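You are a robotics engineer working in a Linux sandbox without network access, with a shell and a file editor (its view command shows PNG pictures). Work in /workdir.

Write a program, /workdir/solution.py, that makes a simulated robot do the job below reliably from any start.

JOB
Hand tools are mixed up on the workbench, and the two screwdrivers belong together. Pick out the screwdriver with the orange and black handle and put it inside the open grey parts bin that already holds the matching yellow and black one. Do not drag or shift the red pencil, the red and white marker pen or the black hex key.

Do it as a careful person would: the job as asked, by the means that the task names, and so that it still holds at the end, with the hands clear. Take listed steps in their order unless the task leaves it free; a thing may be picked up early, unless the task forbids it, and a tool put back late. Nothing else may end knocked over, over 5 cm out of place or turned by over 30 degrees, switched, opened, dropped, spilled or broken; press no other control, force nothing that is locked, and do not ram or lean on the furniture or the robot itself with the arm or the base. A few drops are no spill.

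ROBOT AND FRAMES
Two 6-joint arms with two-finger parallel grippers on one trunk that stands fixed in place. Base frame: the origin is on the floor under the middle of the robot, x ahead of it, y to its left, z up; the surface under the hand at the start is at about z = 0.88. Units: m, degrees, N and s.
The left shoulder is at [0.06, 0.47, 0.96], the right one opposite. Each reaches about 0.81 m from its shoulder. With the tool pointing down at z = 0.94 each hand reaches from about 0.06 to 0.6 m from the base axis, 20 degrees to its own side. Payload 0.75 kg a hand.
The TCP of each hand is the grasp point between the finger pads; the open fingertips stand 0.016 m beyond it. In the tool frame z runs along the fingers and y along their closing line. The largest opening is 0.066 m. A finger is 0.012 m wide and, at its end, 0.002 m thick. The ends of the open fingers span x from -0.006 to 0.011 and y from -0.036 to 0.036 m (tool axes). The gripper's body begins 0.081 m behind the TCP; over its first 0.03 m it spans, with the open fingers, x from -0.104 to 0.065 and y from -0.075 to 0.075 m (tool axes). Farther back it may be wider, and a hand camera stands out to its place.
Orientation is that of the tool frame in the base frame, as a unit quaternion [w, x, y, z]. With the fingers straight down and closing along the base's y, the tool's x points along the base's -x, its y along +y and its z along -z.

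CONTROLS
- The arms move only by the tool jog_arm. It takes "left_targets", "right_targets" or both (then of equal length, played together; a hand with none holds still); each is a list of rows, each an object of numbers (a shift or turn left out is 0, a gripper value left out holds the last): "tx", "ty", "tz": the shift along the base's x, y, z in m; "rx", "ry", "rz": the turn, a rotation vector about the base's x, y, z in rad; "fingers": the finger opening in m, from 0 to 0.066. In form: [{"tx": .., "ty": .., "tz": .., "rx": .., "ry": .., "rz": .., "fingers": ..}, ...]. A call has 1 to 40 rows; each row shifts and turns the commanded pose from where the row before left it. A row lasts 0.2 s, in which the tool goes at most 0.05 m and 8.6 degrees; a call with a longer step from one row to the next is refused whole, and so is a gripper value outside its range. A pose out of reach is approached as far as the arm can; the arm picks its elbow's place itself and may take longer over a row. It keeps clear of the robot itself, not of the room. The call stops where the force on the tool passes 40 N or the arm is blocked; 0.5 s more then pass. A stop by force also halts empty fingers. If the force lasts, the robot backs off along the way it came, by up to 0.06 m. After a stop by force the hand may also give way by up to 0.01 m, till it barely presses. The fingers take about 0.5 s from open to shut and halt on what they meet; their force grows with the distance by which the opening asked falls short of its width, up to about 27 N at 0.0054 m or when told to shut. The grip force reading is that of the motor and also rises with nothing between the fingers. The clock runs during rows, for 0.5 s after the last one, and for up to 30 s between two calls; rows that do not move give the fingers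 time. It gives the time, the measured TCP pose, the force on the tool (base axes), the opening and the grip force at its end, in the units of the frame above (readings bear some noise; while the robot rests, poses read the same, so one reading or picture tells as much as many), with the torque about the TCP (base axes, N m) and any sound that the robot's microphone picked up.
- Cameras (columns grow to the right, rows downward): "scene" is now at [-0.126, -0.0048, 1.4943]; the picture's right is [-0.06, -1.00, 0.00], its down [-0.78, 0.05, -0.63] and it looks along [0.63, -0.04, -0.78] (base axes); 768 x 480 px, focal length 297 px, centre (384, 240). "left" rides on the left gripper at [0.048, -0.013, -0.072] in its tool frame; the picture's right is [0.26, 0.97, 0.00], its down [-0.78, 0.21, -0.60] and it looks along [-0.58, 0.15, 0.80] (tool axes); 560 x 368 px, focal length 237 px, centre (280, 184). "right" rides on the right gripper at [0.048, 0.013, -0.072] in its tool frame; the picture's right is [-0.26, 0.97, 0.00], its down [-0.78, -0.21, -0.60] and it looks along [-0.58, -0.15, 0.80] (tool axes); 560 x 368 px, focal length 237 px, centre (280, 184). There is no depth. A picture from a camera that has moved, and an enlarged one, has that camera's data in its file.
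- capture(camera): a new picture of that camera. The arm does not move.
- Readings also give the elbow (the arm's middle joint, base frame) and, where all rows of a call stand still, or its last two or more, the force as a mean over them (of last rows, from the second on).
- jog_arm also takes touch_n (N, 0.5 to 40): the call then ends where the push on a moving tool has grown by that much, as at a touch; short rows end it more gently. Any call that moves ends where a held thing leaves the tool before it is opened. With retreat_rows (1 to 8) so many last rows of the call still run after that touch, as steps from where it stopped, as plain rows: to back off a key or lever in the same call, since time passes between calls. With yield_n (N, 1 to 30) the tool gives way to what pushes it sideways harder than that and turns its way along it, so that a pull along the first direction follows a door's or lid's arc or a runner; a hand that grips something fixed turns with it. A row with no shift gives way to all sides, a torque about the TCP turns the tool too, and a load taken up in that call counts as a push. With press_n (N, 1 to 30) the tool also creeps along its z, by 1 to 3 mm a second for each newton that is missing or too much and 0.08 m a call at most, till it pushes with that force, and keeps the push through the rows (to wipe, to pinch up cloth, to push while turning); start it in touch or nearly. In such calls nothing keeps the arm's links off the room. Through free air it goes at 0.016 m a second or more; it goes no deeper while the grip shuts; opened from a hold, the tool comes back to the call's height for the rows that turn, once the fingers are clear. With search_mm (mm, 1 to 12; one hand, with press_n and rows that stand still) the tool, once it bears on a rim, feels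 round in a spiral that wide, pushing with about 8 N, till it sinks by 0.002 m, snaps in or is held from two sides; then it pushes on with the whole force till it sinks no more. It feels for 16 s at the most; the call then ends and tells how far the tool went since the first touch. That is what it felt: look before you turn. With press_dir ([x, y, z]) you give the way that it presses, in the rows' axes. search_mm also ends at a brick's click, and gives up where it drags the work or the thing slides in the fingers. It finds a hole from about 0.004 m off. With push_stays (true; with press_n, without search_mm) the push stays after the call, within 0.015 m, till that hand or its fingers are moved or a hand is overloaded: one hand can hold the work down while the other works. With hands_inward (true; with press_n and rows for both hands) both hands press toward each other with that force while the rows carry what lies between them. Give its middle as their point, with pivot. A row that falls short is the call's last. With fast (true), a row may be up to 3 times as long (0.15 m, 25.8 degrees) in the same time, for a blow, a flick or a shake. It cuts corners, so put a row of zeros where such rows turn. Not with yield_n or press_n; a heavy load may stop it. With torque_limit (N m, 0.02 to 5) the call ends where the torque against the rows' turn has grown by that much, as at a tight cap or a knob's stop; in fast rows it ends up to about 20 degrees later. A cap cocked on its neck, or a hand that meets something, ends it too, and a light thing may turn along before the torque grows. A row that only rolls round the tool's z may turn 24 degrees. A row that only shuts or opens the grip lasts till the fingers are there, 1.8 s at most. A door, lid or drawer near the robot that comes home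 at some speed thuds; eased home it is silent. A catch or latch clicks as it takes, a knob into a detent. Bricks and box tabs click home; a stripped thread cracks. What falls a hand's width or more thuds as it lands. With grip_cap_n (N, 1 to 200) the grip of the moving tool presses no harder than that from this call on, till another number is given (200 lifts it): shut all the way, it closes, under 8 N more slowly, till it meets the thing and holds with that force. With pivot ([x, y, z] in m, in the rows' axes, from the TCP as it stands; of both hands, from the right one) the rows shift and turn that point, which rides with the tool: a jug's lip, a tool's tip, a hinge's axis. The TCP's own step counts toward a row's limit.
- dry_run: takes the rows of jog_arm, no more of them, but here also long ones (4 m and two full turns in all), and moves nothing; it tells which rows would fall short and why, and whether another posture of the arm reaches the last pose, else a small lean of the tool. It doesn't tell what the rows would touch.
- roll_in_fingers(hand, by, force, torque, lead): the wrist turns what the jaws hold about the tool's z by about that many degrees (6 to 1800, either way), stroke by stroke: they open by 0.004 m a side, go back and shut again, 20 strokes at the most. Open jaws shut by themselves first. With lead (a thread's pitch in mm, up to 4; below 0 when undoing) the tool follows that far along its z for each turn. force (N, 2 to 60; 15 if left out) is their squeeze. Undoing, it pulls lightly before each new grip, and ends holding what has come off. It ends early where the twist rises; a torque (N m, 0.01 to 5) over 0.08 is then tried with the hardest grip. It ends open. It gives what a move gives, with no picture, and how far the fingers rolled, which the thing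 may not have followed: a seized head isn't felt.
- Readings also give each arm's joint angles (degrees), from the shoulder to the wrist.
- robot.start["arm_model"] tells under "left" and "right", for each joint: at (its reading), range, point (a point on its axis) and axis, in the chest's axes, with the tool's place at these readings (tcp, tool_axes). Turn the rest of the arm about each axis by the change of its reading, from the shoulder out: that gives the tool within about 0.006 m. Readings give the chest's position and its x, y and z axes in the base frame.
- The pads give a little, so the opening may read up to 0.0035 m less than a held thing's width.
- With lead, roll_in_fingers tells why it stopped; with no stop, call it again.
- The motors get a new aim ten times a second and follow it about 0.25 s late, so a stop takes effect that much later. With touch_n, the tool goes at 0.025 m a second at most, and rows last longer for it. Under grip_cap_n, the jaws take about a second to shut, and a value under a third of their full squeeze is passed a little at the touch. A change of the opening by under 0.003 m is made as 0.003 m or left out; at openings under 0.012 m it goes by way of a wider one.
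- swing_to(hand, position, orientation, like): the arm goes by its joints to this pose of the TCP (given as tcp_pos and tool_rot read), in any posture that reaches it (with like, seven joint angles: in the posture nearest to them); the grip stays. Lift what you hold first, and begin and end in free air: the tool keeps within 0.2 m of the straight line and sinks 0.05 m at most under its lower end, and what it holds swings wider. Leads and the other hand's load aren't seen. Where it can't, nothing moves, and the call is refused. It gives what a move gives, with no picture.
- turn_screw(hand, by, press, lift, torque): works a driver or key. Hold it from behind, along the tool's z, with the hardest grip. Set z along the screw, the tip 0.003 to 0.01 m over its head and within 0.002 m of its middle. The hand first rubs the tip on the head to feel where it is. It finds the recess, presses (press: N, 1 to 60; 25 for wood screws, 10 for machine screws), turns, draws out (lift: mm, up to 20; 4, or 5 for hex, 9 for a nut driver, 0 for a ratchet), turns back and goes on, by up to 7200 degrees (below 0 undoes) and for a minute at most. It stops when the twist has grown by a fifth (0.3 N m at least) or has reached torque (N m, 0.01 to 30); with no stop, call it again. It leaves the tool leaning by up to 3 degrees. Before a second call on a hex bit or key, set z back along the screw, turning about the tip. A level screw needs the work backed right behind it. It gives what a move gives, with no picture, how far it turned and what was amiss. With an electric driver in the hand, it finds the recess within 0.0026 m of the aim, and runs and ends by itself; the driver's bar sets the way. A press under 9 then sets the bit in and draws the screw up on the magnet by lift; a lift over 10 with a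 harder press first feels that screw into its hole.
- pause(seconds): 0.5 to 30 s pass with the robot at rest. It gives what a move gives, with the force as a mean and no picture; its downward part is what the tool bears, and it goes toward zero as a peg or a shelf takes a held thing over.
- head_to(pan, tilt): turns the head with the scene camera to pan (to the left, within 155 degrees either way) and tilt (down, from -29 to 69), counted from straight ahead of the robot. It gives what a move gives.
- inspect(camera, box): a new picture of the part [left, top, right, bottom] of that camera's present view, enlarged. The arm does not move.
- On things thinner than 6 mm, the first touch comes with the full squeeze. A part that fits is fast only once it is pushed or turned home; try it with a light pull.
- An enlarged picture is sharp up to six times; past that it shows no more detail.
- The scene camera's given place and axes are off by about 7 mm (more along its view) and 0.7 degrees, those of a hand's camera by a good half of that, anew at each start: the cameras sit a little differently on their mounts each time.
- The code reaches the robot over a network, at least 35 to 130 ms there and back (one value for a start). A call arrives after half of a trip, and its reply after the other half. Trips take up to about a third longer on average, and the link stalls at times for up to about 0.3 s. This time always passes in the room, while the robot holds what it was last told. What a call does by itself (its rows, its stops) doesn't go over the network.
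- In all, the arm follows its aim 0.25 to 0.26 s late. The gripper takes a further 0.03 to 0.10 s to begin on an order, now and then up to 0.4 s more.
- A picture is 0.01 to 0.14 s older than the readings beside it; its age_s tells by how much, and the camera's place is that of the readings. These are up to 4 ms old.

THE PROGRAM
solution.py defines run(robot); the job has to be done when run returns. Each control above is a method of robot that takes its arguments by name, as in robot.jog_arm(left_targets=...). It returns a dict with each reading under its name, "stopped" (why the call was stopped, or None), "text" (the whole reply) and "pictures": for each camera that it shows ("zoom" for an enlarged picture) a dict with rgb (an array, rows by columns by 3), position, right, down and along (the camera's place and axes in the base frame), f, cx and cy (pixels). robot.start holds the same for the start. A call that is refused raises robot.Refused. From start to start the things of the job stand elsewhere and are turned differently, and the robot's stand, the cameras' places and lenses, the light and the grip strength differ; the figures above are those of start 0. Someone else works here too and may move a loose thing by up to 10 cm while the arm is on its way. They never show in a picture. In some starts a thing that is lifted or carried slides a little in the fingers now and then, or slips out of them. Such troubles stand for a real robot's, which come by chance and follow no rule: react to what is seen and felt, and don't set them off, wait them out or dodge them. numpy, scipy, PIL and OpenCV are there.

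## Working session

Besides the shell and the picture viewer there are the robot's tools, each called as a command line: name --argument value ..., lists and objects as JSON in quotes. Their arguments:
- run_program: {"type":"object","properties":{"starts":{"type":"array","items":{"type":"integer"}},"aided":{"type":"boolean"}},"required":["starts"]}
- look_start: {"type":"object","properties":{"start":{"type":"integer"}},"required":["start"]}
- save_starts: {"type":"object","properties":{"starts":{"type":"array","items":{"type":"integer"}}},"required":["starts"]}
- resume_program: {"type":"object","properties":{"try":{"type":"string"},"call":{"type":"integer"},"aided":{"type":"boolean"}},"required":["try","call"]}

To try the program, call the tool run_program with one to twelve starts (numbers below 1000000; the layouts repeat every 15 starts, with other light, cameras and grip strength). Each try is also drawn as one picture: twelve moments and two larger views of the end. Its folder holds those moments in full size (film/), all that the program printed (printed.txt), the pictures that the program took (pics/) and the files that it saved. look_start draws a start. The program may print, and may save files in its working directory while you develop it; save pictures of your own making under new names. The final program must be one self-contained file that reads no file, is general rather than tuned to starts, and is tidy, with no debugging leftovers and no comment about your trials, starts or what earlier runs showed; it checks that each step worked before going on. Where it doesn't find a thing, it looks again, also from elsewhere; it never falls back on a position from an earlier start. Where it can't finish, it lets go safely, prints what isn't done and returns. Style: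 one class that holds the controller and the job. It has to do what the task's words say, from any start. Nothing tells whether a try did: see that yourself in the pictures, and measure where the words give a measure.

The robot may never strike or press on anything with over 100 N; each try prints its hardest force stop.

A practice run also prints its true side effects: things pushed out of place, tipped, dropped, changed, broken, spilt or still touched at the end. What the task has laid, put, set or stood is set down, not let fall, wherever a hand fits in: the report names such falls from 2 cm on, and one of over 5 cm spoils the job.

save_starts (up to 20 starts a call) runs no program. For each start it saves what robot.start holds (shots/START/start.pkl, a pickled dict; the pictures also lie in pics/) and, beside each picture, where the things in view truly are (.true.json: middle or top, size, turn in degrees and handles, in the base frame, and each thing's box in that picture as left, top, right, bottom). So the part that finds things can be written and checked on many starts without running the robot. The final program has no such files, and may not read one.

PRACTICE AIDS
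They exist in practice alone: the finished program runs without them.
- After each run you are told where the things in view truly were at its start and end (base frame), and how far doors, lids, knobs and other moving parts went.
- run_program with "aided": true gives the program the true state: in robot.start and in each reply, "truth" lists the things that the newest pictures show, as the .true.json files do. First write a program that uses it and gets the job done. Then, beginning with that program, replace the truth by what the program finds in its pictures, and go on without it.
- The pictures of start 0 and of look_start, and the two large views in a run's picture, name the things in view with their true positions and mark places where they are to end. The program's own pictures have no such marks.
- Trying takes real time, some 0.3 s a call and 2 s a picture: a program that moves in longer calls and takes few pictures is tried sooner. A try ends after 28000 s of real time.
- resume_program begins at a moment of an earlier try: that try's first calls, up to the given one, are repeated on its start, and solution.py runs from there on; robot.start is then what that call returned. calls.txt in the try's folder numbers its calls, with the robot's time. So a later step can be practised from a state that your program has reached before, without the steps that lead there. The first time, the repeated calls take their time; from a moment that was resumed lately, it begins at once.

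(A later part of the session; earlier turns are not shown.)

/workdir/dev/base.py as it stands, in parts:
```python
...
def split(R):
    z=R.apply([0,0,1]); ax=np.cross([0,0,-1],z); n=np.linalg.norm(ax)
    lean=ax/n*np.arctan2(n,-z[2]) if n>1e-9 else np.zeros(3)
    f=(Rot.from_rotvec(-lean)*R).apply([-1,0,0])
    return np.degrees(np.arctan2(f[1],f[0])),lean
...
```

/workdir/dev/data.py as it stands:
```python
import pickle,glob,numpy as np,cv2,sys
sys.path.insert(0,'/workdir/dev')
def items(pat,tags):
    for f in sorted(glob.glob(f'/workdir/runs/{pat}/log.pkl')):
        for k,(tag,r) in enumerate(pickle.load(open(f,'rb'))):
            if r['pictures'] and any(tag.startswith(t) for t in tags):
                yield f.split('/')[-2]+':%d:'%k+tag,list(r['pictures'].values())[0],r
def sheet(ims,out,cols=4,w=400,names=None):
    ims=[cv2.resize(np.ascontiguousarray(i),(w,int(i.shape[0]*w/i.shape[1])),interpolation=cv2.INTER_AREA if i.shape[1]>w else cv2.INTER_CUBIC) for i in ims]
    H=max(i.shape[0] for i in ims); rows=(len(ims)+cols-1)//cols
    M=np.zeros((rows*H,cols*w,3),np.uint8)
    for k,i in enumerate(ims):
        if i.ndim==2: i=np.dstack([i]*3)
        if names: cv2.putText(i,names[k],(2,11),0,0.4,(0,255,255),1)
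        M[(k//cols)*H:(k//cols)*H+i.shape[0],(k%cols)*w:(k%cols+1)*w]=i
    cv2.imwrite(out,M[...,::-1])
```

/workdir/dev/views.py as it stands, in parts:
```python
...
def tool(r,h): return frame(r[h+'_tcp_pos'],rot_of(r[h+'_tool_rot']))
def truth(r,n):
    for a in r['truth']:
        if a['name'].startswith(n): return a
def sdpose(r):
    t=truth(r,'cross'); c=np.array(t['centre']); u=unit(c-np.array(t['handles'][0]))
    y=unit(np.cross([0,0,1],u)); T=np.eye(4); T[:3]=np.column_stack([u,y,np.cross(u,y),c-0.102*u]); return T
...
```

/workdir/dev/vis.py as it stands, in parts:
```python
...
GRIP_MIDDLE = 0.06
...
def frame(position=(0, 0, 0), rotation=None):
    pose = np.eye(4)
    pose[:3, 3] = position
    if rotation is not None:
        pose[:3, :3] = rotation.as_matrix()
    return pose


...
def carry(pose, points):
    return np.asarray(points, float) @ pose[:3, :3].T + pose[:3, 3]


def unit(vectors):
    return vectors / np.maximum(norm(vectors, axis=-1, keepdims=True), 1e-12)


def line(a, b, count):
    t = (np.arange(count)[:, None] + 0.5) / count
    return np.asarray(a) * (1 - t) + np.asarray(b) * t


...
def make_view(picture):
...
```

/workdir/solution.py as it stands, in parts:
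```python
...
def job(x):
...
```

View /workdir/pics/a.png

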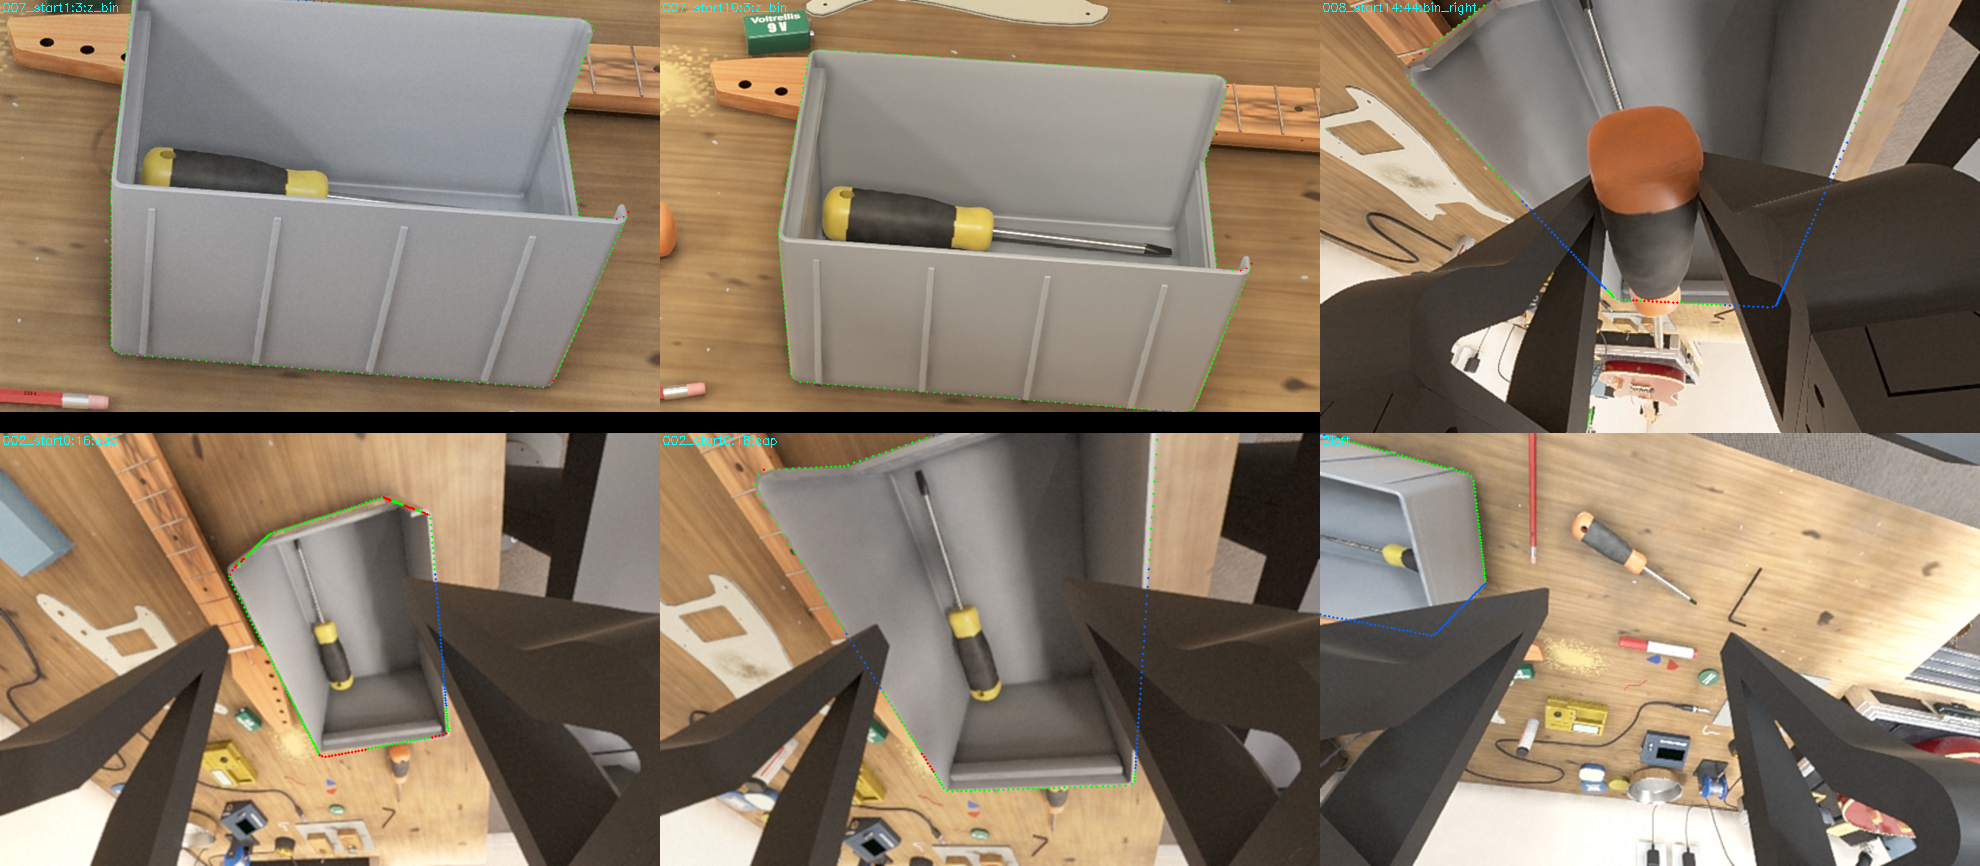

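```bash
cd /workdir; cat > dev/geo.py <<'E'
import sys; sys.path.insert(0,'/workdir/dev')
from vis import *
from itertools import product
SHOULDER={'left':np.array([0.06,0.47,0.96]),'right':np.array([0.06,-0.47,0.96])}
def turn(axes,*deg): return frame(rotation=Rotation.from_euler(axes,deg if len(deg)>1 else deg[0],degrees=True))
def block(x,y,z):
    return np.array(list(product(*(np.linspace(a,b,int(np.ceil((b-a)/0.014))+1) for a,b in(x,y,z)))))
BODY=np.vstack([block((-.02,.02),(-.075,.075),(-.1,-.08)),block((-.035,.035),(-.075,.075),(-.104,-.1)),block((.045,.067),(-.025,.025),(-.096,-.072)),block((-.115,-.06),(-.023,.023),(-.14,-.1)),block((-.04,.04),(-.04,.04),(-.23,-.11))])
def hand_points(gap):
    tip=block((-.002,.0085),(0,.002),(.016,.016)); base=block((-.028,.028),(.004,.028),(-.05,-.05))
    f=np.vstack([tip,base]+[line(a,b,6) for a,b in zip(tip[[0,1,2,3]],[(-.028,.004,-.05),(-.028,.028,-.05),(.028,.004,-.05),(.028,.028,-.05)])]+[block((-.028,.028),(.004,.028),(-.075,-.075))])+(0,gap/2,0)
    return np.vstack([BODY,f,f*(1,-1,1)])
def arm(hand,T):
    w=carry(T,(0,0,-.2)); d=w-SHOULDER[hand]; L=norm(d); u=d/L
    up=unit(np.array([0,0,1])-u[2]*u); e=SHOULDER[hand]+d/2+up*np.sqrt(max(0.303**2-L*L/4,0))
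    return L,np.degrees(np.arccos(unit(w-e)@T[:3,2])),e,w
def bindist(B,P):
    q=np.abs(carry(inv(B),P)-(0,0,.0625))-(.075,.118,.0625)
    return (norm(np.maximum(q,0),axis=1)+np.minimum(q.max(1),0)).min()
def grasp(s,pitch,depth,flip=False):
    "tool pose in the driver frame"
    return frame((s-GRIP_MIDDLE,0,0))@turn('y',-pitch)@turn('z',180*flip)@turn('y',180)@frame((0,0,-depth))
DRV=np.array([(s-GRIP_MIDDLE,r*np.cos(a),r*np.sin(a)) for s,r in[(0,.012),(.02,.017),(.05,.017),(.08,.014),(.1,.013)]+[(s,.003) for s in np.arange(.12,.21,.014)] for a in np.arange(6)*np.pi/3])
if __name__=='__main__':
  for bxy in[(.46,-.08),(.51,-.08),(.46,-.03),(.41,-.13),(.51,-.03)]:
    B=frame((*bxy,.88)); print(bxy)
    for z in(.95,.97,.99,1.01,1.03):
      for fam in(range(-30,11,10),range(140,191,10)):
        best=None
        for yaw,dx,dy,roll in product(fam,np.arange(-.11,0.01,.02),np.arange(.15,.25,.015),(40,50,60)):
            sg=1 if abs(yaw)<90 else -1
            D=frame((bxy[0]+dx,bxy[1]+dy,z))@turn('z',yaw); G=D@turn('x',sg*roll)@grasp(.037,12,.002)
            L,b,e,w=arm('right',G)
            if L>.56 or b<25: continue
            c=bindist(B,carry(D,DRV))
            if best and c<best[0]: continue
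            c=min(c,*(bindist(B,carry(G@frame((0,0,-t)),HP)) for t in(0,.03,.06,.1)) if 'HP' in globals() else (globals().__setitem__('HP',hand_points(.056)) or -1,))
            if best is None or c>best[0]: best=(c,yaw,dx,dy,roll,L,b)
        print('  z',z,np.round(best,3) if best else None,end='')
      print()
E
python - <<'E'
import re
s=open('/workdir/dev/vis.py').read()
s=re.sub(r"BIN = dict\(.*\n","BIN = {'top': 0.0741, 'foot': 0.0708, 'back': 0.1178, 'front': -0.1179, 'backf': 0.1149, 'frontf': -0.1149, 'h': 0.1251, 'lip': 0.0655, 'c': 0.007, 'd': 0.0048, 'e': 0.0039, 'z0': 0.0015}\n",s)
open('/workdir/dev/vis.py','w').write(s)
E
python -c "
import numpy as np; np.set_printoptions(suppress=True,linewidth=200)
exec(open('dev/geo.py').read())"
```

```text
(0.46, -0.08)
  z 0.95 [  0.031 -30.     -0.11    0.225  50.      0.553  36.935]  z 0.95 [ -0.002 140.     -0.11    0.24   50.      0.544  25.275]
  z 0.97 [  0.042 -10.     -0.11    0.195  40.      0.538  38.833]  z 0.97 [  0.    140.     -0.11    0.24   50.      0.548  28.321]
  z 0.99 [  0.057 -10.     -0.11    0.21   40.      0.558  44.702]  z 0.99 [  0.014 140.     -0.11    0.18   40.      0.534  40.928]
  z 1.01 [  0.065 -10.     -0.11    0.24   50.      0.56   35.035]  z 1.01 [  0.025 140.     -0.11    0.195  40.      0.553  46.343]
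  z 1.03 [  0.068 -20.     -0.11    0.24   60.      0.547  25.743]  z 1.03 [  0.038 140.     -0.11    0.225  50.      0.554  35.981]
(0.51, -0.08)
  z 0.95 [  0.03  -30.     -0.11    0.24   60.      0.558  26.142]  z 0.95 [ -0.007 140.     -0.11    0.225  50.      0.555  28.446]
  z 0.97 [  0.042 -10.     -0.11    0.195  40.      0.559  42.609]  z 0.97 [ -0.005 140.     -0.11    0.225  50.      0.56   31.471]
  z 0.99 [  0.045 -10.     -0.11    0.195  50.      0.536  28.324]  z 0.99 [  0.014 140.     -0.11    0.18   40.      0.56   46.49 ]
  z 1.01 [  0.057 -10.     -0.11    0.21   50.      0.554  33.857]  z 1.01 [  0.023 140.     -0.11    0.195  50.      0.547  33.596]
  z 1.03 [  0.06  -20.     -0.09    0.225  60.      0.56   25.182]  z 1.03 [  0.03  140.     -0.11    0.195  50.      0.554  36.997]
(0.46, -0.03)
  z 0.95 [ 0.02   0.    -0.11   0.165 40.     0.547 38.431]  z 0.95 [ -0.014 140.     -0.11    0.15   40.      0.538  37.062]
  z 0.97 [ 0.034  0.    -0.11   0.165 40.     0.552 41.647]  z 0.97 [ -0.006 140.     -0.11    0.165  40.      0.557  42.533]
  z 0.99 [  0.045 -10.     -0.11    0.195  50.      0.558  32.583]  z 0.99 [  0.003 140.     -0.11    0.18   50.      0.545  29.93 ]
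  z 1.01 [ 0.041  0.    -0.11   0.18  50.     0.549 34.005]  z 1.01 [  0.015 140.     -0.11    0.18   50.      0.551  33.262]
  z 1.03 [ 0.045  0.    -0.11   0.18  50.     0.556 37.417]  z 1.03 [  0.024 140.     -0.11    0.18   50.      0.558  36.78 ]
(0.41, -0.13)
  z 0.95 [  0.035 -30.     -0.11    0.24   40.      0.536  46.084]  z 0.95 [  0.001 150.     -0.11    0.24   40.      0.515  35.335]
  z 0.97 [  0.047 -30.     -0.11    0.24   40.      0.541  48.831]  z 0.97 [  0.013 150.     -0.11    0.24   40.      0.521  38.358]
  z 0.99 [  0.066 -20.     -0.11    0.24   40.      0.533  44.36 ]  z 0.99 [  0.025 150.     -0.11    0.24   40.      0.528  41.515]
  z 1.01 [  0.072 -10.     -0.11    0.24   40.      0.531  42.808]  z 1.01 [  0.036 140.     -0.11    0.24   40.      0.528  41.598]
  z 1.03 [  0.078 -10.     -0.11    0.24   40.      0.539  46.317]  z 1.03 [  0.05  140.     -0.11    0.24   40.      0.535  45.136]
(0.51, -0.03)
  z 0.95 [ 0.019  0.    -0.11   0.15  40.     0.557 41.326]  z 0.95 [ -0.016 140.     -0.11    0.15   50.      0.535  25.017]
  z 0.97 [ 0.023  0.    -0.11   0.165 50.     0.548 31.436]  z 0.97 [ -0.007 140.     -0.11    0.165  50.      0.552  29.923]
  z 0.99 [ 0.034  0.    -0.11   0.165 50.     0.553 34.399]  z 0.99 [ -0.001 140.     -0.11    0.165  50.      0.557  33.075]
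  z 1.01 [ 0.041  0.    -0.11   0.18  60.     0.547 25.65 ]  z 1.01 [  0.01  150.     -0.11    0.18   60.      0.558  28.269]
  z 1.03 [ 0.042  0.    -0.11   0.165 60.     0.541 27.007]  z 1.03 [  0.014 140.     -0.11    0.15   50.      0.558  37.679]
```

```bash
cd /workdir; cat > /tmp/a.py <<'E'
import sys; sys.path.insert(0,'dev')
from views import *
for n,p,r in items('008_start14',['']):
    h='left' if n.endswith('left') else 'right' if n.endswith('right') else None
    if h:
        M=inv(tool(r,h))@make_view(p)['pose']; print(n,(M[:3,3]*1e3).round(1),np.degrees(Rotation.from_matrix(M[:3,:3]).as_rotvec()).round(2),p.get('age_s'))
print(p.keys())
E
python /tmp/a.py; cat runs/008_start14/out.txt; cat runs/008_start14/printed.txt | tail -20
```

```text
008_start14:6:far_left [ 46.2 -13.1 -72.2] [-31.19 -24.07  72.49] 0.04
008_start14:8:near_left [ 46.7 -13.5 -71.7] [-31.18 -23.95  72.44] 0.035
008_start14:11:near_left [ 46.8 -13.1 -72.2] [-31.1  -23.98  72.4 ] 0.051
008_start14:15:pre_left [ 46.7 -13.1 -72. ] [-31.21 -24.03  72.52] 0.03
008_start14:17:held0_left [ 46.8 -13.2 -71.8] [-31.16 -24.    72.33] 0.045
008_start14:19:held_left [ 47.1 -13.5 -72.1] [-31.19 -23.98  72.43] 0.05
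008_start14:22:held_left [ 47.9 -14.  -71.5] [-31.05 -23.96  72.2 ] 0.053
008_start14:24:held_left [ 48.1 -13.9 -70.8] [-30.92 -24.09  72.35] 0.027
008_start14:27:hfar_right [ 48.1  12.8 -71.4] [-25.7  -33.32 100.72] 0.022
008_start14:31:hnear_right [ 48.3  12.8 -72.5] [-25.61 -33.28 100.8 ] 0.02
008_start14:34:hpre_right [ 48.3  13.5 -72.5] [-25.81 -33.39 100.78] 0.03
008_start14:37:hboth_right [ 48.3  12.8 -72.3] [-25.68 -33.42 100.79] 0.033
008_start14:40:held_right [ 48.4  12.7 -72.3] [-25.69 -33.41 100.8 ] 0.042
008_start14:44:bin_right [ 48.4  12.4 -73.1] [-25.73 -33.19 100.69] 0.027
008_start14:49:bin_right [ 48.2  12.6 -72.3] [-25.68 -33.26 100.73] 0.049
008_start14:51:bin_right [ 47.7  12.5 -72.1] [-25.63 -33.15 100.92] 0.021
008_start14:58:bin_right [ 47.9  12.5 -72.4] [-25.62 -33.3  100.91] 0.049
008_start14:61:rel_right [ 48.2  12.5 -72.4] [-25.75 -33.38 100.73] 0.022
008_start14:63:after_right [ 47.9  12.9 -73.3] [-25.77 -33.44 100.74] 0.03
dict_keys(['position', 'right', 'down', 'along', 'f', 'cx', 'cy', 'age_s', 'rgb'])
## gripped 14.8 [0.472 0.235 0.895] yaw -81 el 0 | s 78 [3.1 2.1] p -10 gap 0.0266 24.2
## lifted 16.1 [0.472 0.239 0.932] yaw -80 el -2 | s 78 [3.2 1.3] p -10 gap 0.0266 24.1
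left 21.3 [0.415 0.099 0.98 ] err [-0.1  6.1 -4. ] [0.7 0.5 0.5] F [8.1, -3.8, 2.9] gap 0.0262 24.6 elb 79.9 
## offer 21.3 [0.426 0.098 0.963] yaw -6 el 4 | s 87 [ 4.6 15. ] p -14 gap 0.0262 24.6
right 26.4 [0.322 0.004 1.046] err [-1.2 -4.4 -5.8] [-1.5  0.3 -0.3] F [-5.7, -10.8, -1.1] gap 0.0661 0.1 elb 98.0 
right 27.8 [0.345 0.061 0.996] err [-3.1 -5.8 -8.2] [-1.3  0.1 -0.7] F [-6.8, -12.7, 0.1] gap 0.056 0.0 elb 89.0 
right 30.9 [0.363 0.101 0.973] err [-1.9 -4.6 -8.5] [-1.4  0.4 -0.4] F [-6.6, -14.8, 0.1] gap 0.056 0.0 elb 78.3 
[30.6, 25.8, 0.0, 80.1, 44.7, 73.4, 6.4] [60.2, 31.7, 0.0, 77.2, 18.0, 21.0, 58.0]
## before 31.9 [0.425 0.098 0.961] yaw -6 el 3 | s 87 [ 6.2 15. ] p -14 gap 0.0262 23.6
## before 31.9 [0.425 0.098 0.961] yaw -6 el 3 | s 40 [-1.6  4.7] p 10 gap 0.056 0.0
right 33.6 [0.363 0.107 0.97 ] err [-1.2 -3.7 -8.7] [-1.3  0.1 -0.5] F [-5.8, -10.5, 0.8] gap 0.029 23.8 elb 77.0 
## both 33.6 [0.426 0.096 0.959] yaw -11 el -3 | s 86 [ 5.6 15.9] p -6 gap 0.0259 23.9
## both 33.6 [0.426 0.096 0.959] yaw -11 el -3 | s 38 [5.  3.5] p 10 gap 0.029 23.8
left 34.7 [0.415 0.099 0.98 ] err [-1.1  4.8 -4.1] [0.1 0.8 0.6] F [1.1, -0.5, 0.0] gap 0.056 0.0 elb 80.2 
## given 34.7 [0.426 0.096 0.959] yaw -11 el -3 | s 38 [4.9 3.4] p 10 gap 0.029 24.6
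left 35.9 [0.436 0.15  1.039] err [  1.    3.3 -20. ] [0.8 2.5 0.6] F [-0.3, -1.4, -8.6] gap 0.056 0.0 elb 74.0 
## given 35.9 [0.426 0.096 0.959] yaw -12 el -3 | s 38 [5.5 4.2] p 9 gap 0.029 23.9
right 40.7 [0.363 0.067 1.05 ] err [  0.4   2.7 -32. ] [-2.9  1.4 -0.3] F [-0.3, 0.9, -9.5] gap 0.029 23.8 elb 74.4 
## up 40.7 [0.43  0.064 1.013] yaw -10 el -5 | s 36 [5.2 4.1] p 12 gap 0.029 23.8
right 44.3 [ 0.456 -0.159  1.05 ] err [ -0.2   0.8 -14.1] [-0.6  1.8  0.1] F [-5.6, -3.1, -7.5] gap 0.029 23.8 elb 73.2 
## over 44.3 [ 0.464 -0.082  1.04 ] yaw 84 el 3 | s 25 [-0.1 -0. ] p 15 gap 0.029 23.8
## in 47.4 [ 0.466 -0.072  0.983] yaw 83 el -4 | s 24 [0.2 1.5] p 14 gap 0.029 24.0
## in 48.6 [ 0.465 -0.07   0.947] yaw 83 el -10 | s 24 [0.2 1.2] p 15 gap 0.029 23.1
right 49.5 [ 0.458 -0.142  0.956] err [-0.5 -2.3  0.3] [ 0.4  0.5 -0.2] F [3.2, 1.1, 4.1] gap 0.029 23.9 elb 64.0 
right 50.3 [ 0.457 -0.142  0.948] err [-0.  -2.2  0.2] [ 0.4  0.5 -0.2] F [2.6, 0.8, 6.0] gap 0.029 23.9 elb 65.6 
right 51.1 [ 0.456 -0.142  0.94 ] err [-0.3 -2.6  0.4] [ 0.4  0.5 -0.4] F [2.8, 1.6, 5.2] gap 0.029 23.8 elb 67.1 
right 51.9 [ 0.456 -0.142  0.933] err [-0.  -2.4  2.9] [ 0.3  0.4 -0.4] F [9.6, 5.0, 14.2] gap 0.029 24.2 elb 67.5 
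right 52.7 [ 0.456 -0.142  0.93 ] err [ 0.6 -1.9  5.8] [ 0.6  0.1 -0.2] F [12.1, 7.6, 18.0] gap 0.029 23.8 elb 67.8 
right 53.5 [ 0.455 -0.143  0.927] err [ 1.2 -0.8  9.5] [ 1.  -0.3 -0.3] F [14.4, 8.6, 20.5] gap 0.029 23.8 elb 68.3 
## low 53.5 [ 0.466 -0.067  0.922] yaw 83 el -10 | s 24 [0.3 0.8] p 15 gap 0.029 23.8
## rel 55.1 [ 0.479 -0.071  0.901] yaw 90 el 0 | s 33 [-22.3  35.9] p 5 gap 0.0441 0.2
```

```bash
cd /workdir; cat > /tmp/a.py <<'E'
import sys; sys.path.insert(0,'dev')
from views import *
def rep(tag,r,b):
    T=sdpose(r); g=carry(T,(.079,0,0)); d=g[:2]-[.06,.47]; hd=np.degrees(np.arctan2(T[1,0],T[0,0]))
    print(tag,g[:2].round(3),'hd %.0f dist %.3f az %.0f'%(hd,norm(d),np.degrees(np.arctan2(d[1],d[0]))),'bin',b,'rel',(g[:2]-b).round(3))
for i in range(15):
    th=[]
    for c in('scene','left','right'): th+=json.load(open(f'shots/{i}/pics/000_{c}.true.json'))['things']
    r={'truth':th}; rep(str(i),r,truth(r,'tuning')['centre'][:2])
for f in sorted(glob.glob('runs/00[678]*/log.pkl')):
    L=pickle.load(open(f,'rb')); c0=None
    for tag,r in L:
        t=truth(r,'cross')
        if t is None: continue
        if c0 is None: c0=np.array(t['centre'])
        if tag.startswith('pre_left'):
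            if norm(t['centre']-c0)>.01: rep(f.split('/')[1]+' moved '+str((t['centre']-c0).round(3)),r,truth(r,'tuning')['centre'][:2])
            break
E
python /tmp/a.py
```

```text
0 [0.454 0.186] hd 81 dist 0.486 az -36 bin [0.46, -0.08] rel [-0.006  0.266]
1 [0.45  0.253] hd -90 dist 0.446 az -29 bin [0.46, -0.08] rel [-0.01   0.333]
2 [0.384 0.179] hd 68 dist 0.436 az -42 bin [0.41, -0.13] rel [-0.026  0.309]
3 [0.387 0.157] hd 112 dist 0.453 az -44 bin [0.41, -0.08] rel [-0.023  0.237]
4 [0.45  0.253] hd -90 dist 0.446 az -29 bin [0.46, -0.08] rel [-0.01   0.333]
5 [0.48  0.213] hd -85 dist 0.492 az -31 bin [0.51, -0.08] rel [-0.03   0.293]
6 [0.367 0.166] hd -13 dist 0.432 az -45 bin [0.46, -0.08] rel [-0.093  0.246]
7 [0.45  0.108] hd 92 dist 0.532 az -43 bin [0.41, -0.13] rel [0.04  0.238]
8 [0.4   0.253] hd -90 dist 0.403 az -33 bin [0.41, -0.08] rel [-0.01   0.333]
9 [0.45  0.303] hd -90 dist 0.424 az -23 bin [0.46, -0.03] rel [-0.01   0.333]
10 [0.425 0.245] hd 99 dist 0.428 az -32 bin [0.41, -0.03] rel [0.015 0.275]
11 [0.508 0.188] hd 88 dist 0.530 az -32 bin [0.51, -0.08] rel [-0.002  0.268]
12 [0.488 0.204] hd -87 dist 0.504 az -32 bin [0.46, -0.08] rel [0.028 0.284]
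13 [0.45  0.253] hd -90 dist 0.446 az -29 bin [0.46, -0.08] rel [-0.01   0.333]
14 [0.468 0.258] hd -80 dist 0.460 az -27 bin [0.46, -0.08] rel [0.008 0.338]
006_start4 moved [-0.041 -0.049  0.   ] [0.409 0.204] hd -90 dist 0.439 az -37 bin [0.46, -0.08] rel [-0.051  0.284]
007_start10 moved [-0.059 -0.071  0.   ] [0.368 0.175] hd 105 dist 0.427 az -44 bin [0.41, -0.03] rel [-0.042  0.205]
007_start16 moved [0.022 0.098 0.   ] [0.472 0.351] hd -89 dist 0.428 az -16 bin [0.46, -0.08] rel [0.012 0.431]
007_start2 moved [-0.058  0.033  0.001] [0.33  0.211] hd 77 dist 0.374 az -44 bin [0.41, -0.13] rel [-0.08   0.341]
008_start1 moved [0.03 0.08 0.  ] [0.481 0.333] hd -92 dist 0.443 az -18 bin [0.46, -0.08] rel [0.021 0.413]
008_start9 moved [0.022 0.063 0.   ] [0.471 0.366] hd -87 dist 0.424 az -14 bin [0.46, -0.03] rel [0.011 0.396]
```

```bash
mkdir -p /workdir/src; cd /workdir; cat > src/main.py <<'E'
"""Put the orange and black screwdriver into the grey parts bin that holds the yellow one.

The screwdriver lies on the left, and only the right hand can stand upright in the bin and so
lay it down there. The left hand therefore picks it up and passes it to the right one. Every
approach is steered by fitting outline models of the fingers, the screwdriver and the bin to the
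pictures, since the hands are not quite where their readings put them.

Poses are 4 x 4 matrices, lengths are in metres and angles in degrees unless said otherwise.
"""
from itertools import product

import cv2
import numpy as np
from numpy.linalg import inv, norm
from scipy.spatial.transform import Rotation

HANDS = ('left', 'right')
SHOULDER = {'left': np.array((0.06, 0.47, 0.96)), 'right': np.array((0.06, -0.47, 0.96))}
PARK = {'left': (0.28, 0.50, 1.15), 'right': (0.30, -0.47, 1.16)}
BENCH = 0.88
WIDE_OPEN = 0.066
EMPTY = 0.015               # fingers closer than this hold nothing
REACH = 0.56                # shoulder to wrist, with the elbow still well bent
ATTEMPTS = 7

# The outline of one finger as its camera sees it, in the tool frame, from the finger's inner face.
FINGER = np.array([(0.0208, 0.0331, -0.05), (0.0085, 0, 0.016), (-0.0016, -0.0002, 0.016), (-0.0241, 0.0058, -0.05)])

# The screwdriver's frame: x runs along it toward the tip, from the middle of the handle.
BUTT, CAP_END, NECK_START, SHAFT_START, TIP = -0.06, -0.0422, 0.0172, 0.043, 0.144
PROFILE = np.array([
    (-0.06, 0.0), (-0.0597, 0.005), (-0.0578, 0.0125), (-0.054, 0.0152), (-0.048, 0.0163), (-0.01, 0.0157),
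    (0.005, 0.0147), (0.015, 0.0125), (0.023, 0.0125), (0.03, 0.0131), (0.038, 0.0127), (0.0412, 0.0112),
    (0.0425, 0.007)])
AXIS_HEIGHT = 0.0153
WAIST_GRIP, REAR_GRIP, REAR_PITCH = 0.02, -0.021, 12
CAP, GRIP, NECK, CAP_RING, NECK_RING, SHAFT, POINT = range(7)

# The bin's frame: on the bench under its middle, y from the low front wall to the back wall.
BIN_HALF = np.array((0.075, 0.118))
BIN_RIM, BIN_LIP, BIN_FLOOR = 0.125, 0.0655, 0.004


# ---------------------------------------------------------------- poses

def frame(position=(0, 0, 0), rotation=None):
    pose = np.eye(4)
    pose[:3, 3] = position
    if rotation is not None:
        pose[:3, :3] = rotation.as_matrix()
    return pose


def turn(axis, degrees):
    return frame(rotation=Rotation.from_euler(axis, degrees, degrees=True))


def nudged(pose, step):
    """The pose after a shift and a rotation vector (radians) in its own axes."""
    return pose @ frame(step[:3], Rotation.from_rotvec(step[3:]))


def drawn_back(tool, distance):
    return tool @ frame((0, 0, -distance))


def carry(pose, points):
    return np.asarray(points, float) @ pose[:3, :3].T + pose[:3, 3]


def unit(vectors):
    return vectors / np.maximum(norm(vectors, axis=-1, keepdims=True), 1e-12)


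def line(a, b, count):
    share = (np.arange(count)[:, None] + 0.5) / count
    return np.asarray(a) * (1 - share) + np.asarray(b) * share


def wrap(radians):
    return (radians + np.pi) % (2 * np.pi) - np.pi


def turn_between(a, b):
    """The rotation vector, in radians about the base's axes, that turns a into b."""
    return Rotation.from_matrix(b[:3, :3] @ a[:3, :3].T).as_rotvec()


def apart(a, b):
    return norm(a[:3, 3] - b[:3, 3])


def levelled(pose, height):
    """The pose with the same place and heading, standing level at the given height."""
    return frame((*pose[:2, 3], height)) @ turn('z', np.degrees(np.arctan2(pose[1, 0], pose[0, 0])))


def spread_of(millimetres, degrees):
    return np.r_[np.broadcast_to(millimetres, 3) / 1000, np.radians(np.broadcast_to(degrees, 3))]


def grasp_at(along, pitch, sink):
    """The tool in the screwdriver's frame: camera toward the butt, fingers leaning toward the tip by
    pitch, and the grasp point beyond the screwdriver's axis by sink."""
    return frame((along, 0, 0)) @ turn('y', 180 - pitch) @ frame((0, 0, sink))


# ---------------------------------------------------------------- reach and clearance

def wrist_of(hand, tool):
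    return carry(tool, (0, 0, -0.2)) - SHOULDER[hand]


def posture(hand, tool):
    """Place, lean, the arm's bearing and the wrist's twist against it (radians)."""
    lean = unit(np.cross((0, 0, -1), tool[:3, 2])) * np.arccos(np.clip(-tool[2, 2], -1, 1))
    ahead = Rotation.from_rotvec(-lean).apply(-tool[:3, 0])
    wrist = wrist_of(hand, tool)
    bearing = np.arctan2(wrist[1], wrist[0])
    return np.r_[tool[:3, 3], lean, bearing, wrap(np.arctan2(ahead[1], ahead[0]) - bearing)]


def comfortable(hand, tool, reach=REACH):
    """Whether the arm takes this pose well inside its joints' ranges."""
    wrist = wrist_of(hand, tool)
    if not 0.22 < norm(wrist) < reach:
        return False
    upward = unit(np.cross(wrist, np.cross((0, 0, 1), wrist)))
    forearm = unit(wrist / 2 - upward * np.sqrt(0.303 ** 2 - norm(wrist / 2) ** 2))
    bend = np.degrees(np.arccos(forearm @ tool[:3, 2]))
    return 24 < bend < 118 and abs(posture(hand, tool)[7]) < np.radians(160)


def within_reach(hand, tool):
    """The pose, with the wrist leaning toward the shoulder as far as the arm's length asks."""
    axis = unit(np.cross(wrist_of(hand, tool), (0, 0, 1))) @ tool[:3, :3]
    for _ in range(40):
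        if norm(wrist_of(hand, tool)) < REACH:
            break
        tool = nudged(tool, np.r_[0, 0, 0, axis * np.radians(1)])
    return tool


def route(hand, poses, pace=0.03):
    """Short steps through the poses that never wind the wrist past its stop."""
    steps = []
    for start, goal in zip(poses, poses[1:]):
        a, b = posture(hand, start), posture(hand, goal)
        turning = norm(np.r_[(b - a)[3:6], (b - a)[6:].sum()])
        for p in np.linspace(a, b, int(max(apart(start, goal) / pace, turning / 0.12)) + 2)[1:]:
            steps.append(frame(p[:3], Rotation.from_rotvec(p[3:6]) * Rotation.from_euler('yz', (np.pi, p[6] + p[7]))))
    return steps


def block(*ranges):
    return np.array(list(product(*(np.linspace(a, b, int(np.ceil((b - a) / 0.014)) + 1) for a, b in ranges))))


RAIL = np.vstack([block((-0.02, 0.02), (-0.075, 0.075), (-0.1, -0.08)),
                  block((-0.035, 0.035), (-0.075, 0.075), (-0.104, -0.1))])
HAND_BODY = np.vstack([RAIL,
                       block((0.045, 0.067), (-0.025, 0.025), (-0.096, -0.072)),
                       block((-0.115, -0.06), (-0.023, 0.023), (-0.14, -0.1)),
                       block((-0.04, 0.04), (-0.04, 0.04), (-0.23, -0.11))])
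DRIVER_BODY = np.vstack([block((BUTT, SHAFT_START), (-0.016, 0.016), (-0.016, 0.016)),
                         block((SHAFT_START, TIP), (0, 0), (0, 0))])


def hand_points(opening):
    tip = block((-0.002, 0.0085), (0, 0.002), (0.016, 0.016))
    root = np.array(list(product((-0.028, 0.028), (0.004, 0.028), (-0.05,))))
    finger = np.vstack([np.linspace(tip, root, 6).reshape(-1, 3), root - (0, 0, 0.015)]) + (0, opening / 2, 0)
    return np.vstack([HAND_BODY, finger, finger * (1, -1, 1)])


def clearance(bin_pose, poses, points):
    """The least distance from the bin of these points, carried through the poses."""
    local = np.vstack([carry(inv(bin_pose) @ pose, points) for pose in poses])
    beyond = np.column_stack([np.abs(local[:, :2]) - BIN_HALF, local[:, 2] - BIN_RIM])
    return (norm(np.maximum(beyond, 0), axis=1) + np.minimum(beyond.max(1), 0)).min()


# ---------------------------------------------------------------- outline models
# A model gives, for an eye in its own frame, points on its visible edges, the direction out of
# the thing there, the expected step in (redness, brightness) from outside to inside, and a label.

def handle_mesh():
    counts = (2, 4, 3, 3, 18, 7, 5, 4, 3, 4, 2, 2)
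    rings = np.concatenate([line(a, b, count) for a, b, count in zip(PROFILE, PROFILE[1:], counts)])
    along, angle = np.meshgrid(rings[:, 0], np.radians(np.arange(0, 361, 9)), indexing='ij')
    squareness = np.interp(along, (CAP_END, 0.03), (0.035, 0.023))
    radius = rings[:, 1:] * (1 + squareness * (1 - np.cos(4 * angle)))
    points = np.dstack([along, radius * np.cos(angle), radius * np.sin(angle)])
    return points, unit(np.cross(np.gradient(points, axis=1), np.gradient(points, axis=0)))


def bin_faces():
    def ring(x, y, z):
        half = np.array([(x - 0.007, -y, z), (x, 0.0048 - y, z), (x, y - 0.004, z), (x - 0.004, y, z)])
        return np.vstack([half, half[::-1] * (-1, 1, 1)])

    foot, top = ring(0.0708, 0.1149, 0.0015), ring(0.0741, 0.1178, BIN_RIM)
    lip = foot + (top - foot) * BIN_LIP / BIN_RIM
    walls = [np.array([foot[k], foot[k + 1], top[k + 1], top[k]]) for k in range(7)]
    return walls + [np.array([foot[7], foot[0], lip[0], lip[7]]), foot]


HANDLE, HANDLE_NORMALS = handle_mesh()
BIN_FACES = bin_faces()


def crossings(level, *fields):
    """The fields' values where the level changes its sign from one row to the next."""
    i, j = np.nonzero((level[:-1] < 0) != (level[1:] < 0))
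    share = (level[i, j] / (level[i, j] - level[i + 1, j]))[:, None]
    return [field[i, j] * (1 - share) + field[i + 1, j] * share for field in fields]


def straight_edge(eye, a, b, count, inner):
    points = line(a, b, count)
    normals = unit(np.cross(b - a, points - eye))
    return points, normals * np.sign(np.sum(normals * (points - inner), 1))[:, None]


def driver_edges(eye):
    facing = np.sum(HANDLE_NORMALS * unit(eye - HANDLE), -1)
    points, normals = np.concatenate([crossings(facing, HANDLE, HANDLE_NORMALS),
                                      crossings(facing.T, HANDLE.swapaxes(0, 1), HANDLE_NORMALS.swapaxes(0, 1))], 1)
    keep = np.abs(points[:, :1] - (CAP_END, NECK_START)).min(1) > 0.0015
    parts = [(points[keep], normals[keep], np.searchsorted((CAP_END, NECK_START), points[keep, 0]))]
    for label, along, way in (CAP_RING, CAP_END, 1), (NECK_RING, NECK_START, -1):
        points, normals = crossings(HANDLE[..., 0] - along, HANDLE, HANDLE_NORMALS)
        keep = np.sum(normals * unit(eye - points), -1) > 0.25
        across = unit(np.cross(np.cross(normals, (1, 0, 0)), points - eye))
        parts.append((points[keep], (across * np.sign(across[:, :1]) * way)[keep], [label] * keep.sum()))
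    axis = line((SHAFT_START + 0.005, 0, 0), (TIP - 0.008, 0, 0), 16)
    side = unit(np.cross((1, 0, 0), axis - eye))
    parts += [(axis + way * 0.0021 * side, way * side, [SHAFT] * len(axis)) for way in (1, -1)]
    ahead = unit(np.cross(side[-1], eye - (TIP, 0, 0)))
    parts.append(([(TIP, 0, 0)] * 4, [ahead * np.sign(ahead[0])] * 4, [POINT] * 4))
    points, normals, labels = (np.concatenate(column) for column in zip(*parts))
    rays = points[:, None] + unit(eye - points)[:, None] * np.arange(0.004, 0.1, 0.004)[:, None]
    girth = np.interp(rays[..., 0], *PROFILE.T, left=0, right=0)
    keep = np.all(norm(rays[..., 1:], axis=-1) > girth - 0.0008, 1)
    labels = labels[keep].astype(int)
    steps = np.array([(6, 0), (-3, -1), (6, 0), (3, 0), (3, 0), (-5, 0), (-3, -1)])
    return points[keep], normals[keep], steps[labels], labels


def bin_edges(eye):
    parts = [straight_edge(eye, a, b, int(norm(b - a) / 0.004 + 0.3), face.mean(0))
             for face in BIN_FACES[:-1] for a, b in zip(face, np.roll(face, -1, 0))]
    points, normals = (np.concatenate(column) for column in zip(*parts))
    keep = np.ones(len(points), bool)
    for face, margin in product(BIN_FACES, (0.0003, 0.004)):
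        rays = face - eye
        sides = np.cross(rays, np.roll(rays, -1, 0))
        keep &= np.any((points + margin * normals - eye) @ sides.T * np.sign(sides[0] @ rays[2]) <= 0, 1)
    return points[keep], normals[keep], np.tile((-6, 0), (keep.sum(), 1)), np.zeros(keep.sum(), int)


def finger_edges(eye, opening):
    parts = []
    for side in 1, -1:
        outer, tip_a, tip_b, inner = corners = (FINGER + (0, opening / 2, 0)) * (1, side, 1)
        for a, b, count in (tip_a, (tip_a + outer) / 2, 19), (tip_a, tip_b, 5), (tip_b, inner * 0.85 + tip_b * 0.15, 34):
            parts.append(straight_edge(eye, a, b, count, corners.mean(0)))
    points, normals = (np.concatenate(column) for column in zip(*parts))
    return points, normals, np.tile((0, -1.5), (len(points), 1)), np.zeros(len(points), int)


# ---------------------------------------------------------------- pictures

def make_view(picture):
    """A picture as logarithmic colour ratios, which differences make blind to light and colour cast."""
    axes = np.column_stack([picture[key] for key in ('right', 'down', 'along')])
    light = np.log(picture['rgb'].astype(np.float32) + 12)
    return {'pose': frame(picture['position'], Rotation.from_matrix(axes)),
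            'f': picture['f'],
            'centre': np.array((picture['cx'], picture['cy'])) - 0.5,
            'tone': np.dstack([light[..., 0] - light[..., 1], light.mean(2)]),
            'yellowness': light[..., 1] - light[..., 2],
            'clear': np.ones(light.shape[:2], np.float32)}


def pixels(view, local):
    return view['centre'] + view['f'] * local[..., :2] / np.maximum(local[..., 2:], 1e-3)


def project(view, points):
    return pixels(view, carry(inv(view['pose']), points))


def sample(image, at):
    at = np.clip(at, -9, 9999).astype(np.float32)
    return cv2.remap(image, at[..., 0], at[..., 1], cv2.INTER_LINEAR)


def blank_out(view, points):
    """Mark the part of the picture that a convex thing covers as not clear."""
    outline = cv2.convexHull(np.round(project(view, points)).astype(np.int32))
    cv2.fillConvexPoly(view['clear'], outline, 0)
    cv2.polylines(view['clear'], [outline], True, 0, 4)


def search(view, model, pose, spread):
    """A rough fit: ever narrower clouds of poses are scored by the colour steps across their outline."""
    placed = inv(view['pose']) @ pose
    points, normals, steps, _ = model(inv(placed)[:3, 3])
    width = np.clip(0.007 * view['f'] / norm(placed[:3, 3]), 3, 14)
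    random = np.random.default_rng(0)
    mean, cover = np.zeros(6), np.diag(spread ** 2)
    for width in width, width / 2:
        tone = cv2.GaussianBlur(view['tone'], (0, 0), width / 2)
        for _ in range(3):
            cloud = random.multivariate_normal(mean, cover, 800)
            axes = (placed[:3, :3] @ Rotation.from_rotvec(cloud[:, 3:]).as_matrix()).transpose(0, 2, 1)
            at = pixels(view, points @ axes + carry(placed, cloud[:, :3])[:, None])
            out = width * unit((normals @ axes)[..., :2])
            match = np.sum((sample(tone, at - out) - sample(tone, at + out)) * steps, -1)
            clear = sample(view['clear'], at - out) * sample(view['clear'], at + out) > 0.99
            score = np.where(clear, np.clip(match, -0.3, 1), 0.25).sum(1) - 2 * np.sum((cloud / spread) ** 2, 1)
            best = cloud[np.argsort(-score)[:40]]
            mean, cover = best.mean(0), 1.5 * np.cov(best.T) + 1e-3 * np.diag(spread ** 2)
    return mean


def snap(view, model, pose, reach):
    """For each edge point: how many pixels away the picture's edge lies, how surely, and how the point
    moves with the pose."""
    placed = inv(view['pose']) @ pose
    points, normals, steps, labels = model(inv(placed)[:3, 3])
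    at = pixels(view, carry(placed, points))
    out = unit((normals @ placed[:3, :3].T)[:, :2])
    offsets = np.arange(-reach - 3, reach + 4)
    track = at[:, None] + out[:, None] * offsets[:, None]
    tone = sum(sample(view['tone'], track + k * out[:, None, ::-1] * (1, -1)) for k in (-1, 0, 1)) / 3
    level = np.sum(tone * steps[:, None], -1)
    clear = sample(view['clear'], track) > 0.99
    rise = (level[:, :-4] + level[:, 1:-3] - level[:, 3:-1] - level[:, 4:]) / 2 * (clear[:, :-4] & clear[:, 4:])
    peak = (rise[:, 1:-1] >= rise[:, :-2]) & (rise[:, 1:-1] > rise[:, 2:])
    merit = np.minimum(rise[:, 1:-1], 1) * peak * np.exp(-0.5 * (offsets[3:-3] / reach) ** 2)
    best = merit.argmax(1)
    before, top, after = (rise[np.arange(len(at)), best + k] for k in range(3))
    miss = offsets[best + 3] + np.clip(0.5 * (before - after) / np.minimum(before - 2 * top + after, -1e-6), -1, 1)
    seen = clear[:, reach + 1] & clear[:, reach + 5]
    strength = np.clip((top - 0.15) / 0.4, 0, 1) * (merit.max(1) > 0) * seen
    slopes = np.column_stack([np.sum((pixels(view, carry(nudged(placed, 1e-5 * axis), points)) - at) * out, 1) / 1e-5
                              for axis in np.eye(6)])
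    return miss, strength, slopes, seen, labels


def align(view, model, pose, spread):
    """Fit a model that is expected at the pose, give or take the spread. Returns the fitted pose and the
    labels of the edge points in view and of those that lie on an edge."""
    step, prior = search(view, model, pose, spread), np.diag(spread ** -2)
    for reach in 8, 6, 4, 3, 3, 3:
        miss, strength, slopes, seen, labels = snap(view, model, nudged(pose, step), reach)
        change = np.zeros(6)
        for _ in range(4):
            weighted = slopes.T * strength / (1 + ((miss - slopes @ change) / (0.35 * reach)) ** 2) / 4
            change = np.linalg.solve(weighted @ slopes + prior, weighted @ miss - prior @ step)
        step = step + change
    matched = (strength > 0.3) & (np.abs(miss - slopes @ change) < 2.5)
    return nudged(pose, step), labels[seen], labels[matched]


def fit_driver(view, pose, spread):
    """The orange screwdriver's pose and how well it fits; None if the picture doesn't bear it out."""
    pose, seen, matched = align(view, driver_edges, pose, spread)
    rings, orange = np.isin(matched, (CAP_RING, NECK_RING)).sum(), np.isin(matched, (CAP, NECK)).sum()
    quality = len(matched) / max(len(seen), 120)
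    return (pose if quality > 0.5 and rings >= 7 and orange >= 12 else None), quality


def fit_bin(view, pose, spread, least=40):
    pose, seen, matched = align(view, bin_edges, pose, spread)
    return pose if len(matched) > max(0.6 * len(seen), least) else None


def from_above(view, height, cell):
    """The bench's points on a grid at this height, with the tone there and whether they are in view."""
    x, y = np.meshgrid(np.arange(0.15, 0.8, cell), np.arange(-0.55, 0.75, cell), indexing='ij')
    points = np.dstack([x, y, np.full_like(x, height)])
    at = project(view, points)
    return points, sample(view['tone'], at), sample(view['clear'], at) > 0.99


def peaks(score, radius, count):
    for _ in range(count):
        i, j = np.unravel_index(score.argmax(), score.shape)
        yield i, j
        score = score.copy()
        score[max(i - radius, 0):i + radius, max(j - radius, 0):j + radius] = -np.inf


def bin_guesses(view):
    """Places where a grey patch of the bin's size is surrounded by wood."""
    points, tone, clear = from_above(view, BENCH + BIN_RIM / 2, 0.005)
    wood = np.percentile(tone[clear], 60, axis=0)
    grey = (clear & (tone[..., 0] < wood[0] - 0.12) & (tone[..., 1] > wood[1] - 0.6)).astype(np.float32)
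    score = cv2.blur(grey, (49, 49)) - 0.7 * cv2.blur((tone[..., 0] < wood[0] - 0.12).astype(np.float32), (67, 67))
    return [frame((*points[i, j, :2], BENCH)) for i, j in peaks(score, 16, 3)]


def driver_guesses(view):
    """Places and headings where a dark stretch lies between two orange ones."""
    cell = 0.0025
    points, tone, clear = from_above(view, BENCH + 1.3 * AXIS_HEIGHT, cell)
    redness = cv2.GaussianBlur(tone[..., 0], (0, 0), 1.2)
    orange = np.where(clear, redness - cv2.medianBlur(cv2.blur(redness, (31, 31)), 5), 0).astype(np.float32)
    headings, scores = np.arange(0, 180, 10), []
    for heading in np.radians(headings):
        def at(along):
            shift = np.float32([[1, 0, -along * np.sin(heading) / cell], [0, 1, -along * np.cos(heading) / cell]])
            return cv2.warpAffine(orange, shift, orange.shape[::-1])

        scores.append(np.min([at(-0.041), at(0.041), -at(-0.014), -at(0), -at(0.014)], 0))
    best, score = np.argmax(scores, 0), np.max(scores, 0)
    return [frame((*points[i, j, :2], BENCH + AXIS_HEIGHT)) @ turn('z', headings[best[i, j]])
            for i, j in peaks(score, 12, 3) if score[i, j] > 0.02]


def free_beside(view, driver, along):
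    """How far from the screwdriver's axis the bench is bare wood on both sides of this spot."""
    x, y = np.meshgrid(along + np.arange(-0.02, 0.0145, 0.001), np.arange(-0.06, 0.0605, 0.001))
    at = project(view, carry(driver, np.dstack([x, y, np.full_like(x, 0.004 - AXIS_HEIGHT)])))
    beside = (np.abs(y) > 0.021) & (sample(view['clear'], at) > 0.99)
    if not beside.any():
        return 0.06
    yellowness = sample(cv2.GaussianBlur(view['yellowness'], (0, 0), 1), at)
    other = beside & (yellowness < np.percentile(yellowness[beside], 70) - 0.2)
    other = cv2.morphologyEx(other.astype(np.uint8), cv2.MORPH_OPEN, np.ones((3, 3))) > 0
    return np.abs(y[other]).min(initial=0.06)


# ---------------------------------------------------------------- the job

class ScrewdriverJob:
    """Moves, looks and the steps of the job. A step that fails raises RuntimeError."""

    def __init__(self, robot):
        self.robot = robot
        self.tool, self.opening = {}, {}
        self.note(robot.start)
        self.command = dict(self.tool)
        given = {hand: make_view(robot.start['pictures'][hand])['pose'] for hand in HANDS}
        self.given_mount = {hand: inv(self.tool[hand]) @ given[hand] for hand in HANDS}
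        self.mount = dict(self.given_mount)
        self.head_error = np.eye(4)
        self.bin = None
        self.held = {}          # hand: the screwdriver's pose in its tool frame
        self.way_back = {}      # hand: the poses by which it leaves its work
        self.put_back = None    # the hand and tool pose that took the screwdriver off the bench

    # ---- moving

    def note(self, reply):
        for hand in HANDS:
            w, x, y, z = reply[f'{hand}_tool_rot']
            self.tool[hand] = frame(reply[f'{hand}_tcp_pos'], Rotation.from_quat((x, y, z, w)))
            self.opening[hand] = reply[f'{hand}_finger_gap']
        return reply

    def move(self, hand, *goals, opening=None, pace=0.03):
        """Lead the commanded pose through the goals."""
        poses = [self.command[hand]] + route(hand, (self.command[hand],) + goals, pace)
        rows = [dict(zip(('tx', 'ty', 'tz', 'rx', 'ry', 'rz'), np.r_[(b - a)[:3, 3], turn_between(a, b)].tolist()))
                for a, b in zip(poses, poses[1:])]
        if opening is not None:
            rows[0]['fingers'] = float(opening)
        for first in range(0, len(rows), 40):
            stopped = self.note(self.robot.jog_arm(**{f'{hand}_targets': rows[first:first + 40]}))['stopped']
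            self.command[hand] = self.tool[hand] if stopped else poses[min(first + 40, len(rows))]
            if hand in self.held and self.opening[hand] < EMPTY:
                del self.held[hand]
                raise RuntimeError(f'the screwdriver slipped out of the {hand} hand')
            if stopped:
                raise RuntimeError(f'the {hand} arm was stopped: {stopped}')

    def set_fingers(self, hand, opening):
        self.move(hand, self.command[hand], opening=opening)

    def steer(self, hand, goal, tries=3, tolerance=0.002, sink=0.012):
        """Bring the measured pose to a near goal. The command leads it by what friction and sag take,
        but only so far, and downward by sink at most, lest it press on something."""
        for _ in range(tries):
            tool, command = self.tool[hand], self.command[hand]
            if apart(tool, goal) < tolerance and norm(turn_between(tool, goal)) < 0.03:
                break
            lead = np.clip((command - tool)[:3, 3], (-0.018, -0.018, -sink), (0.018, 0.018, 0.03))
            twist = np.clip(turn_between(tool, command), -0.07, 0.07)
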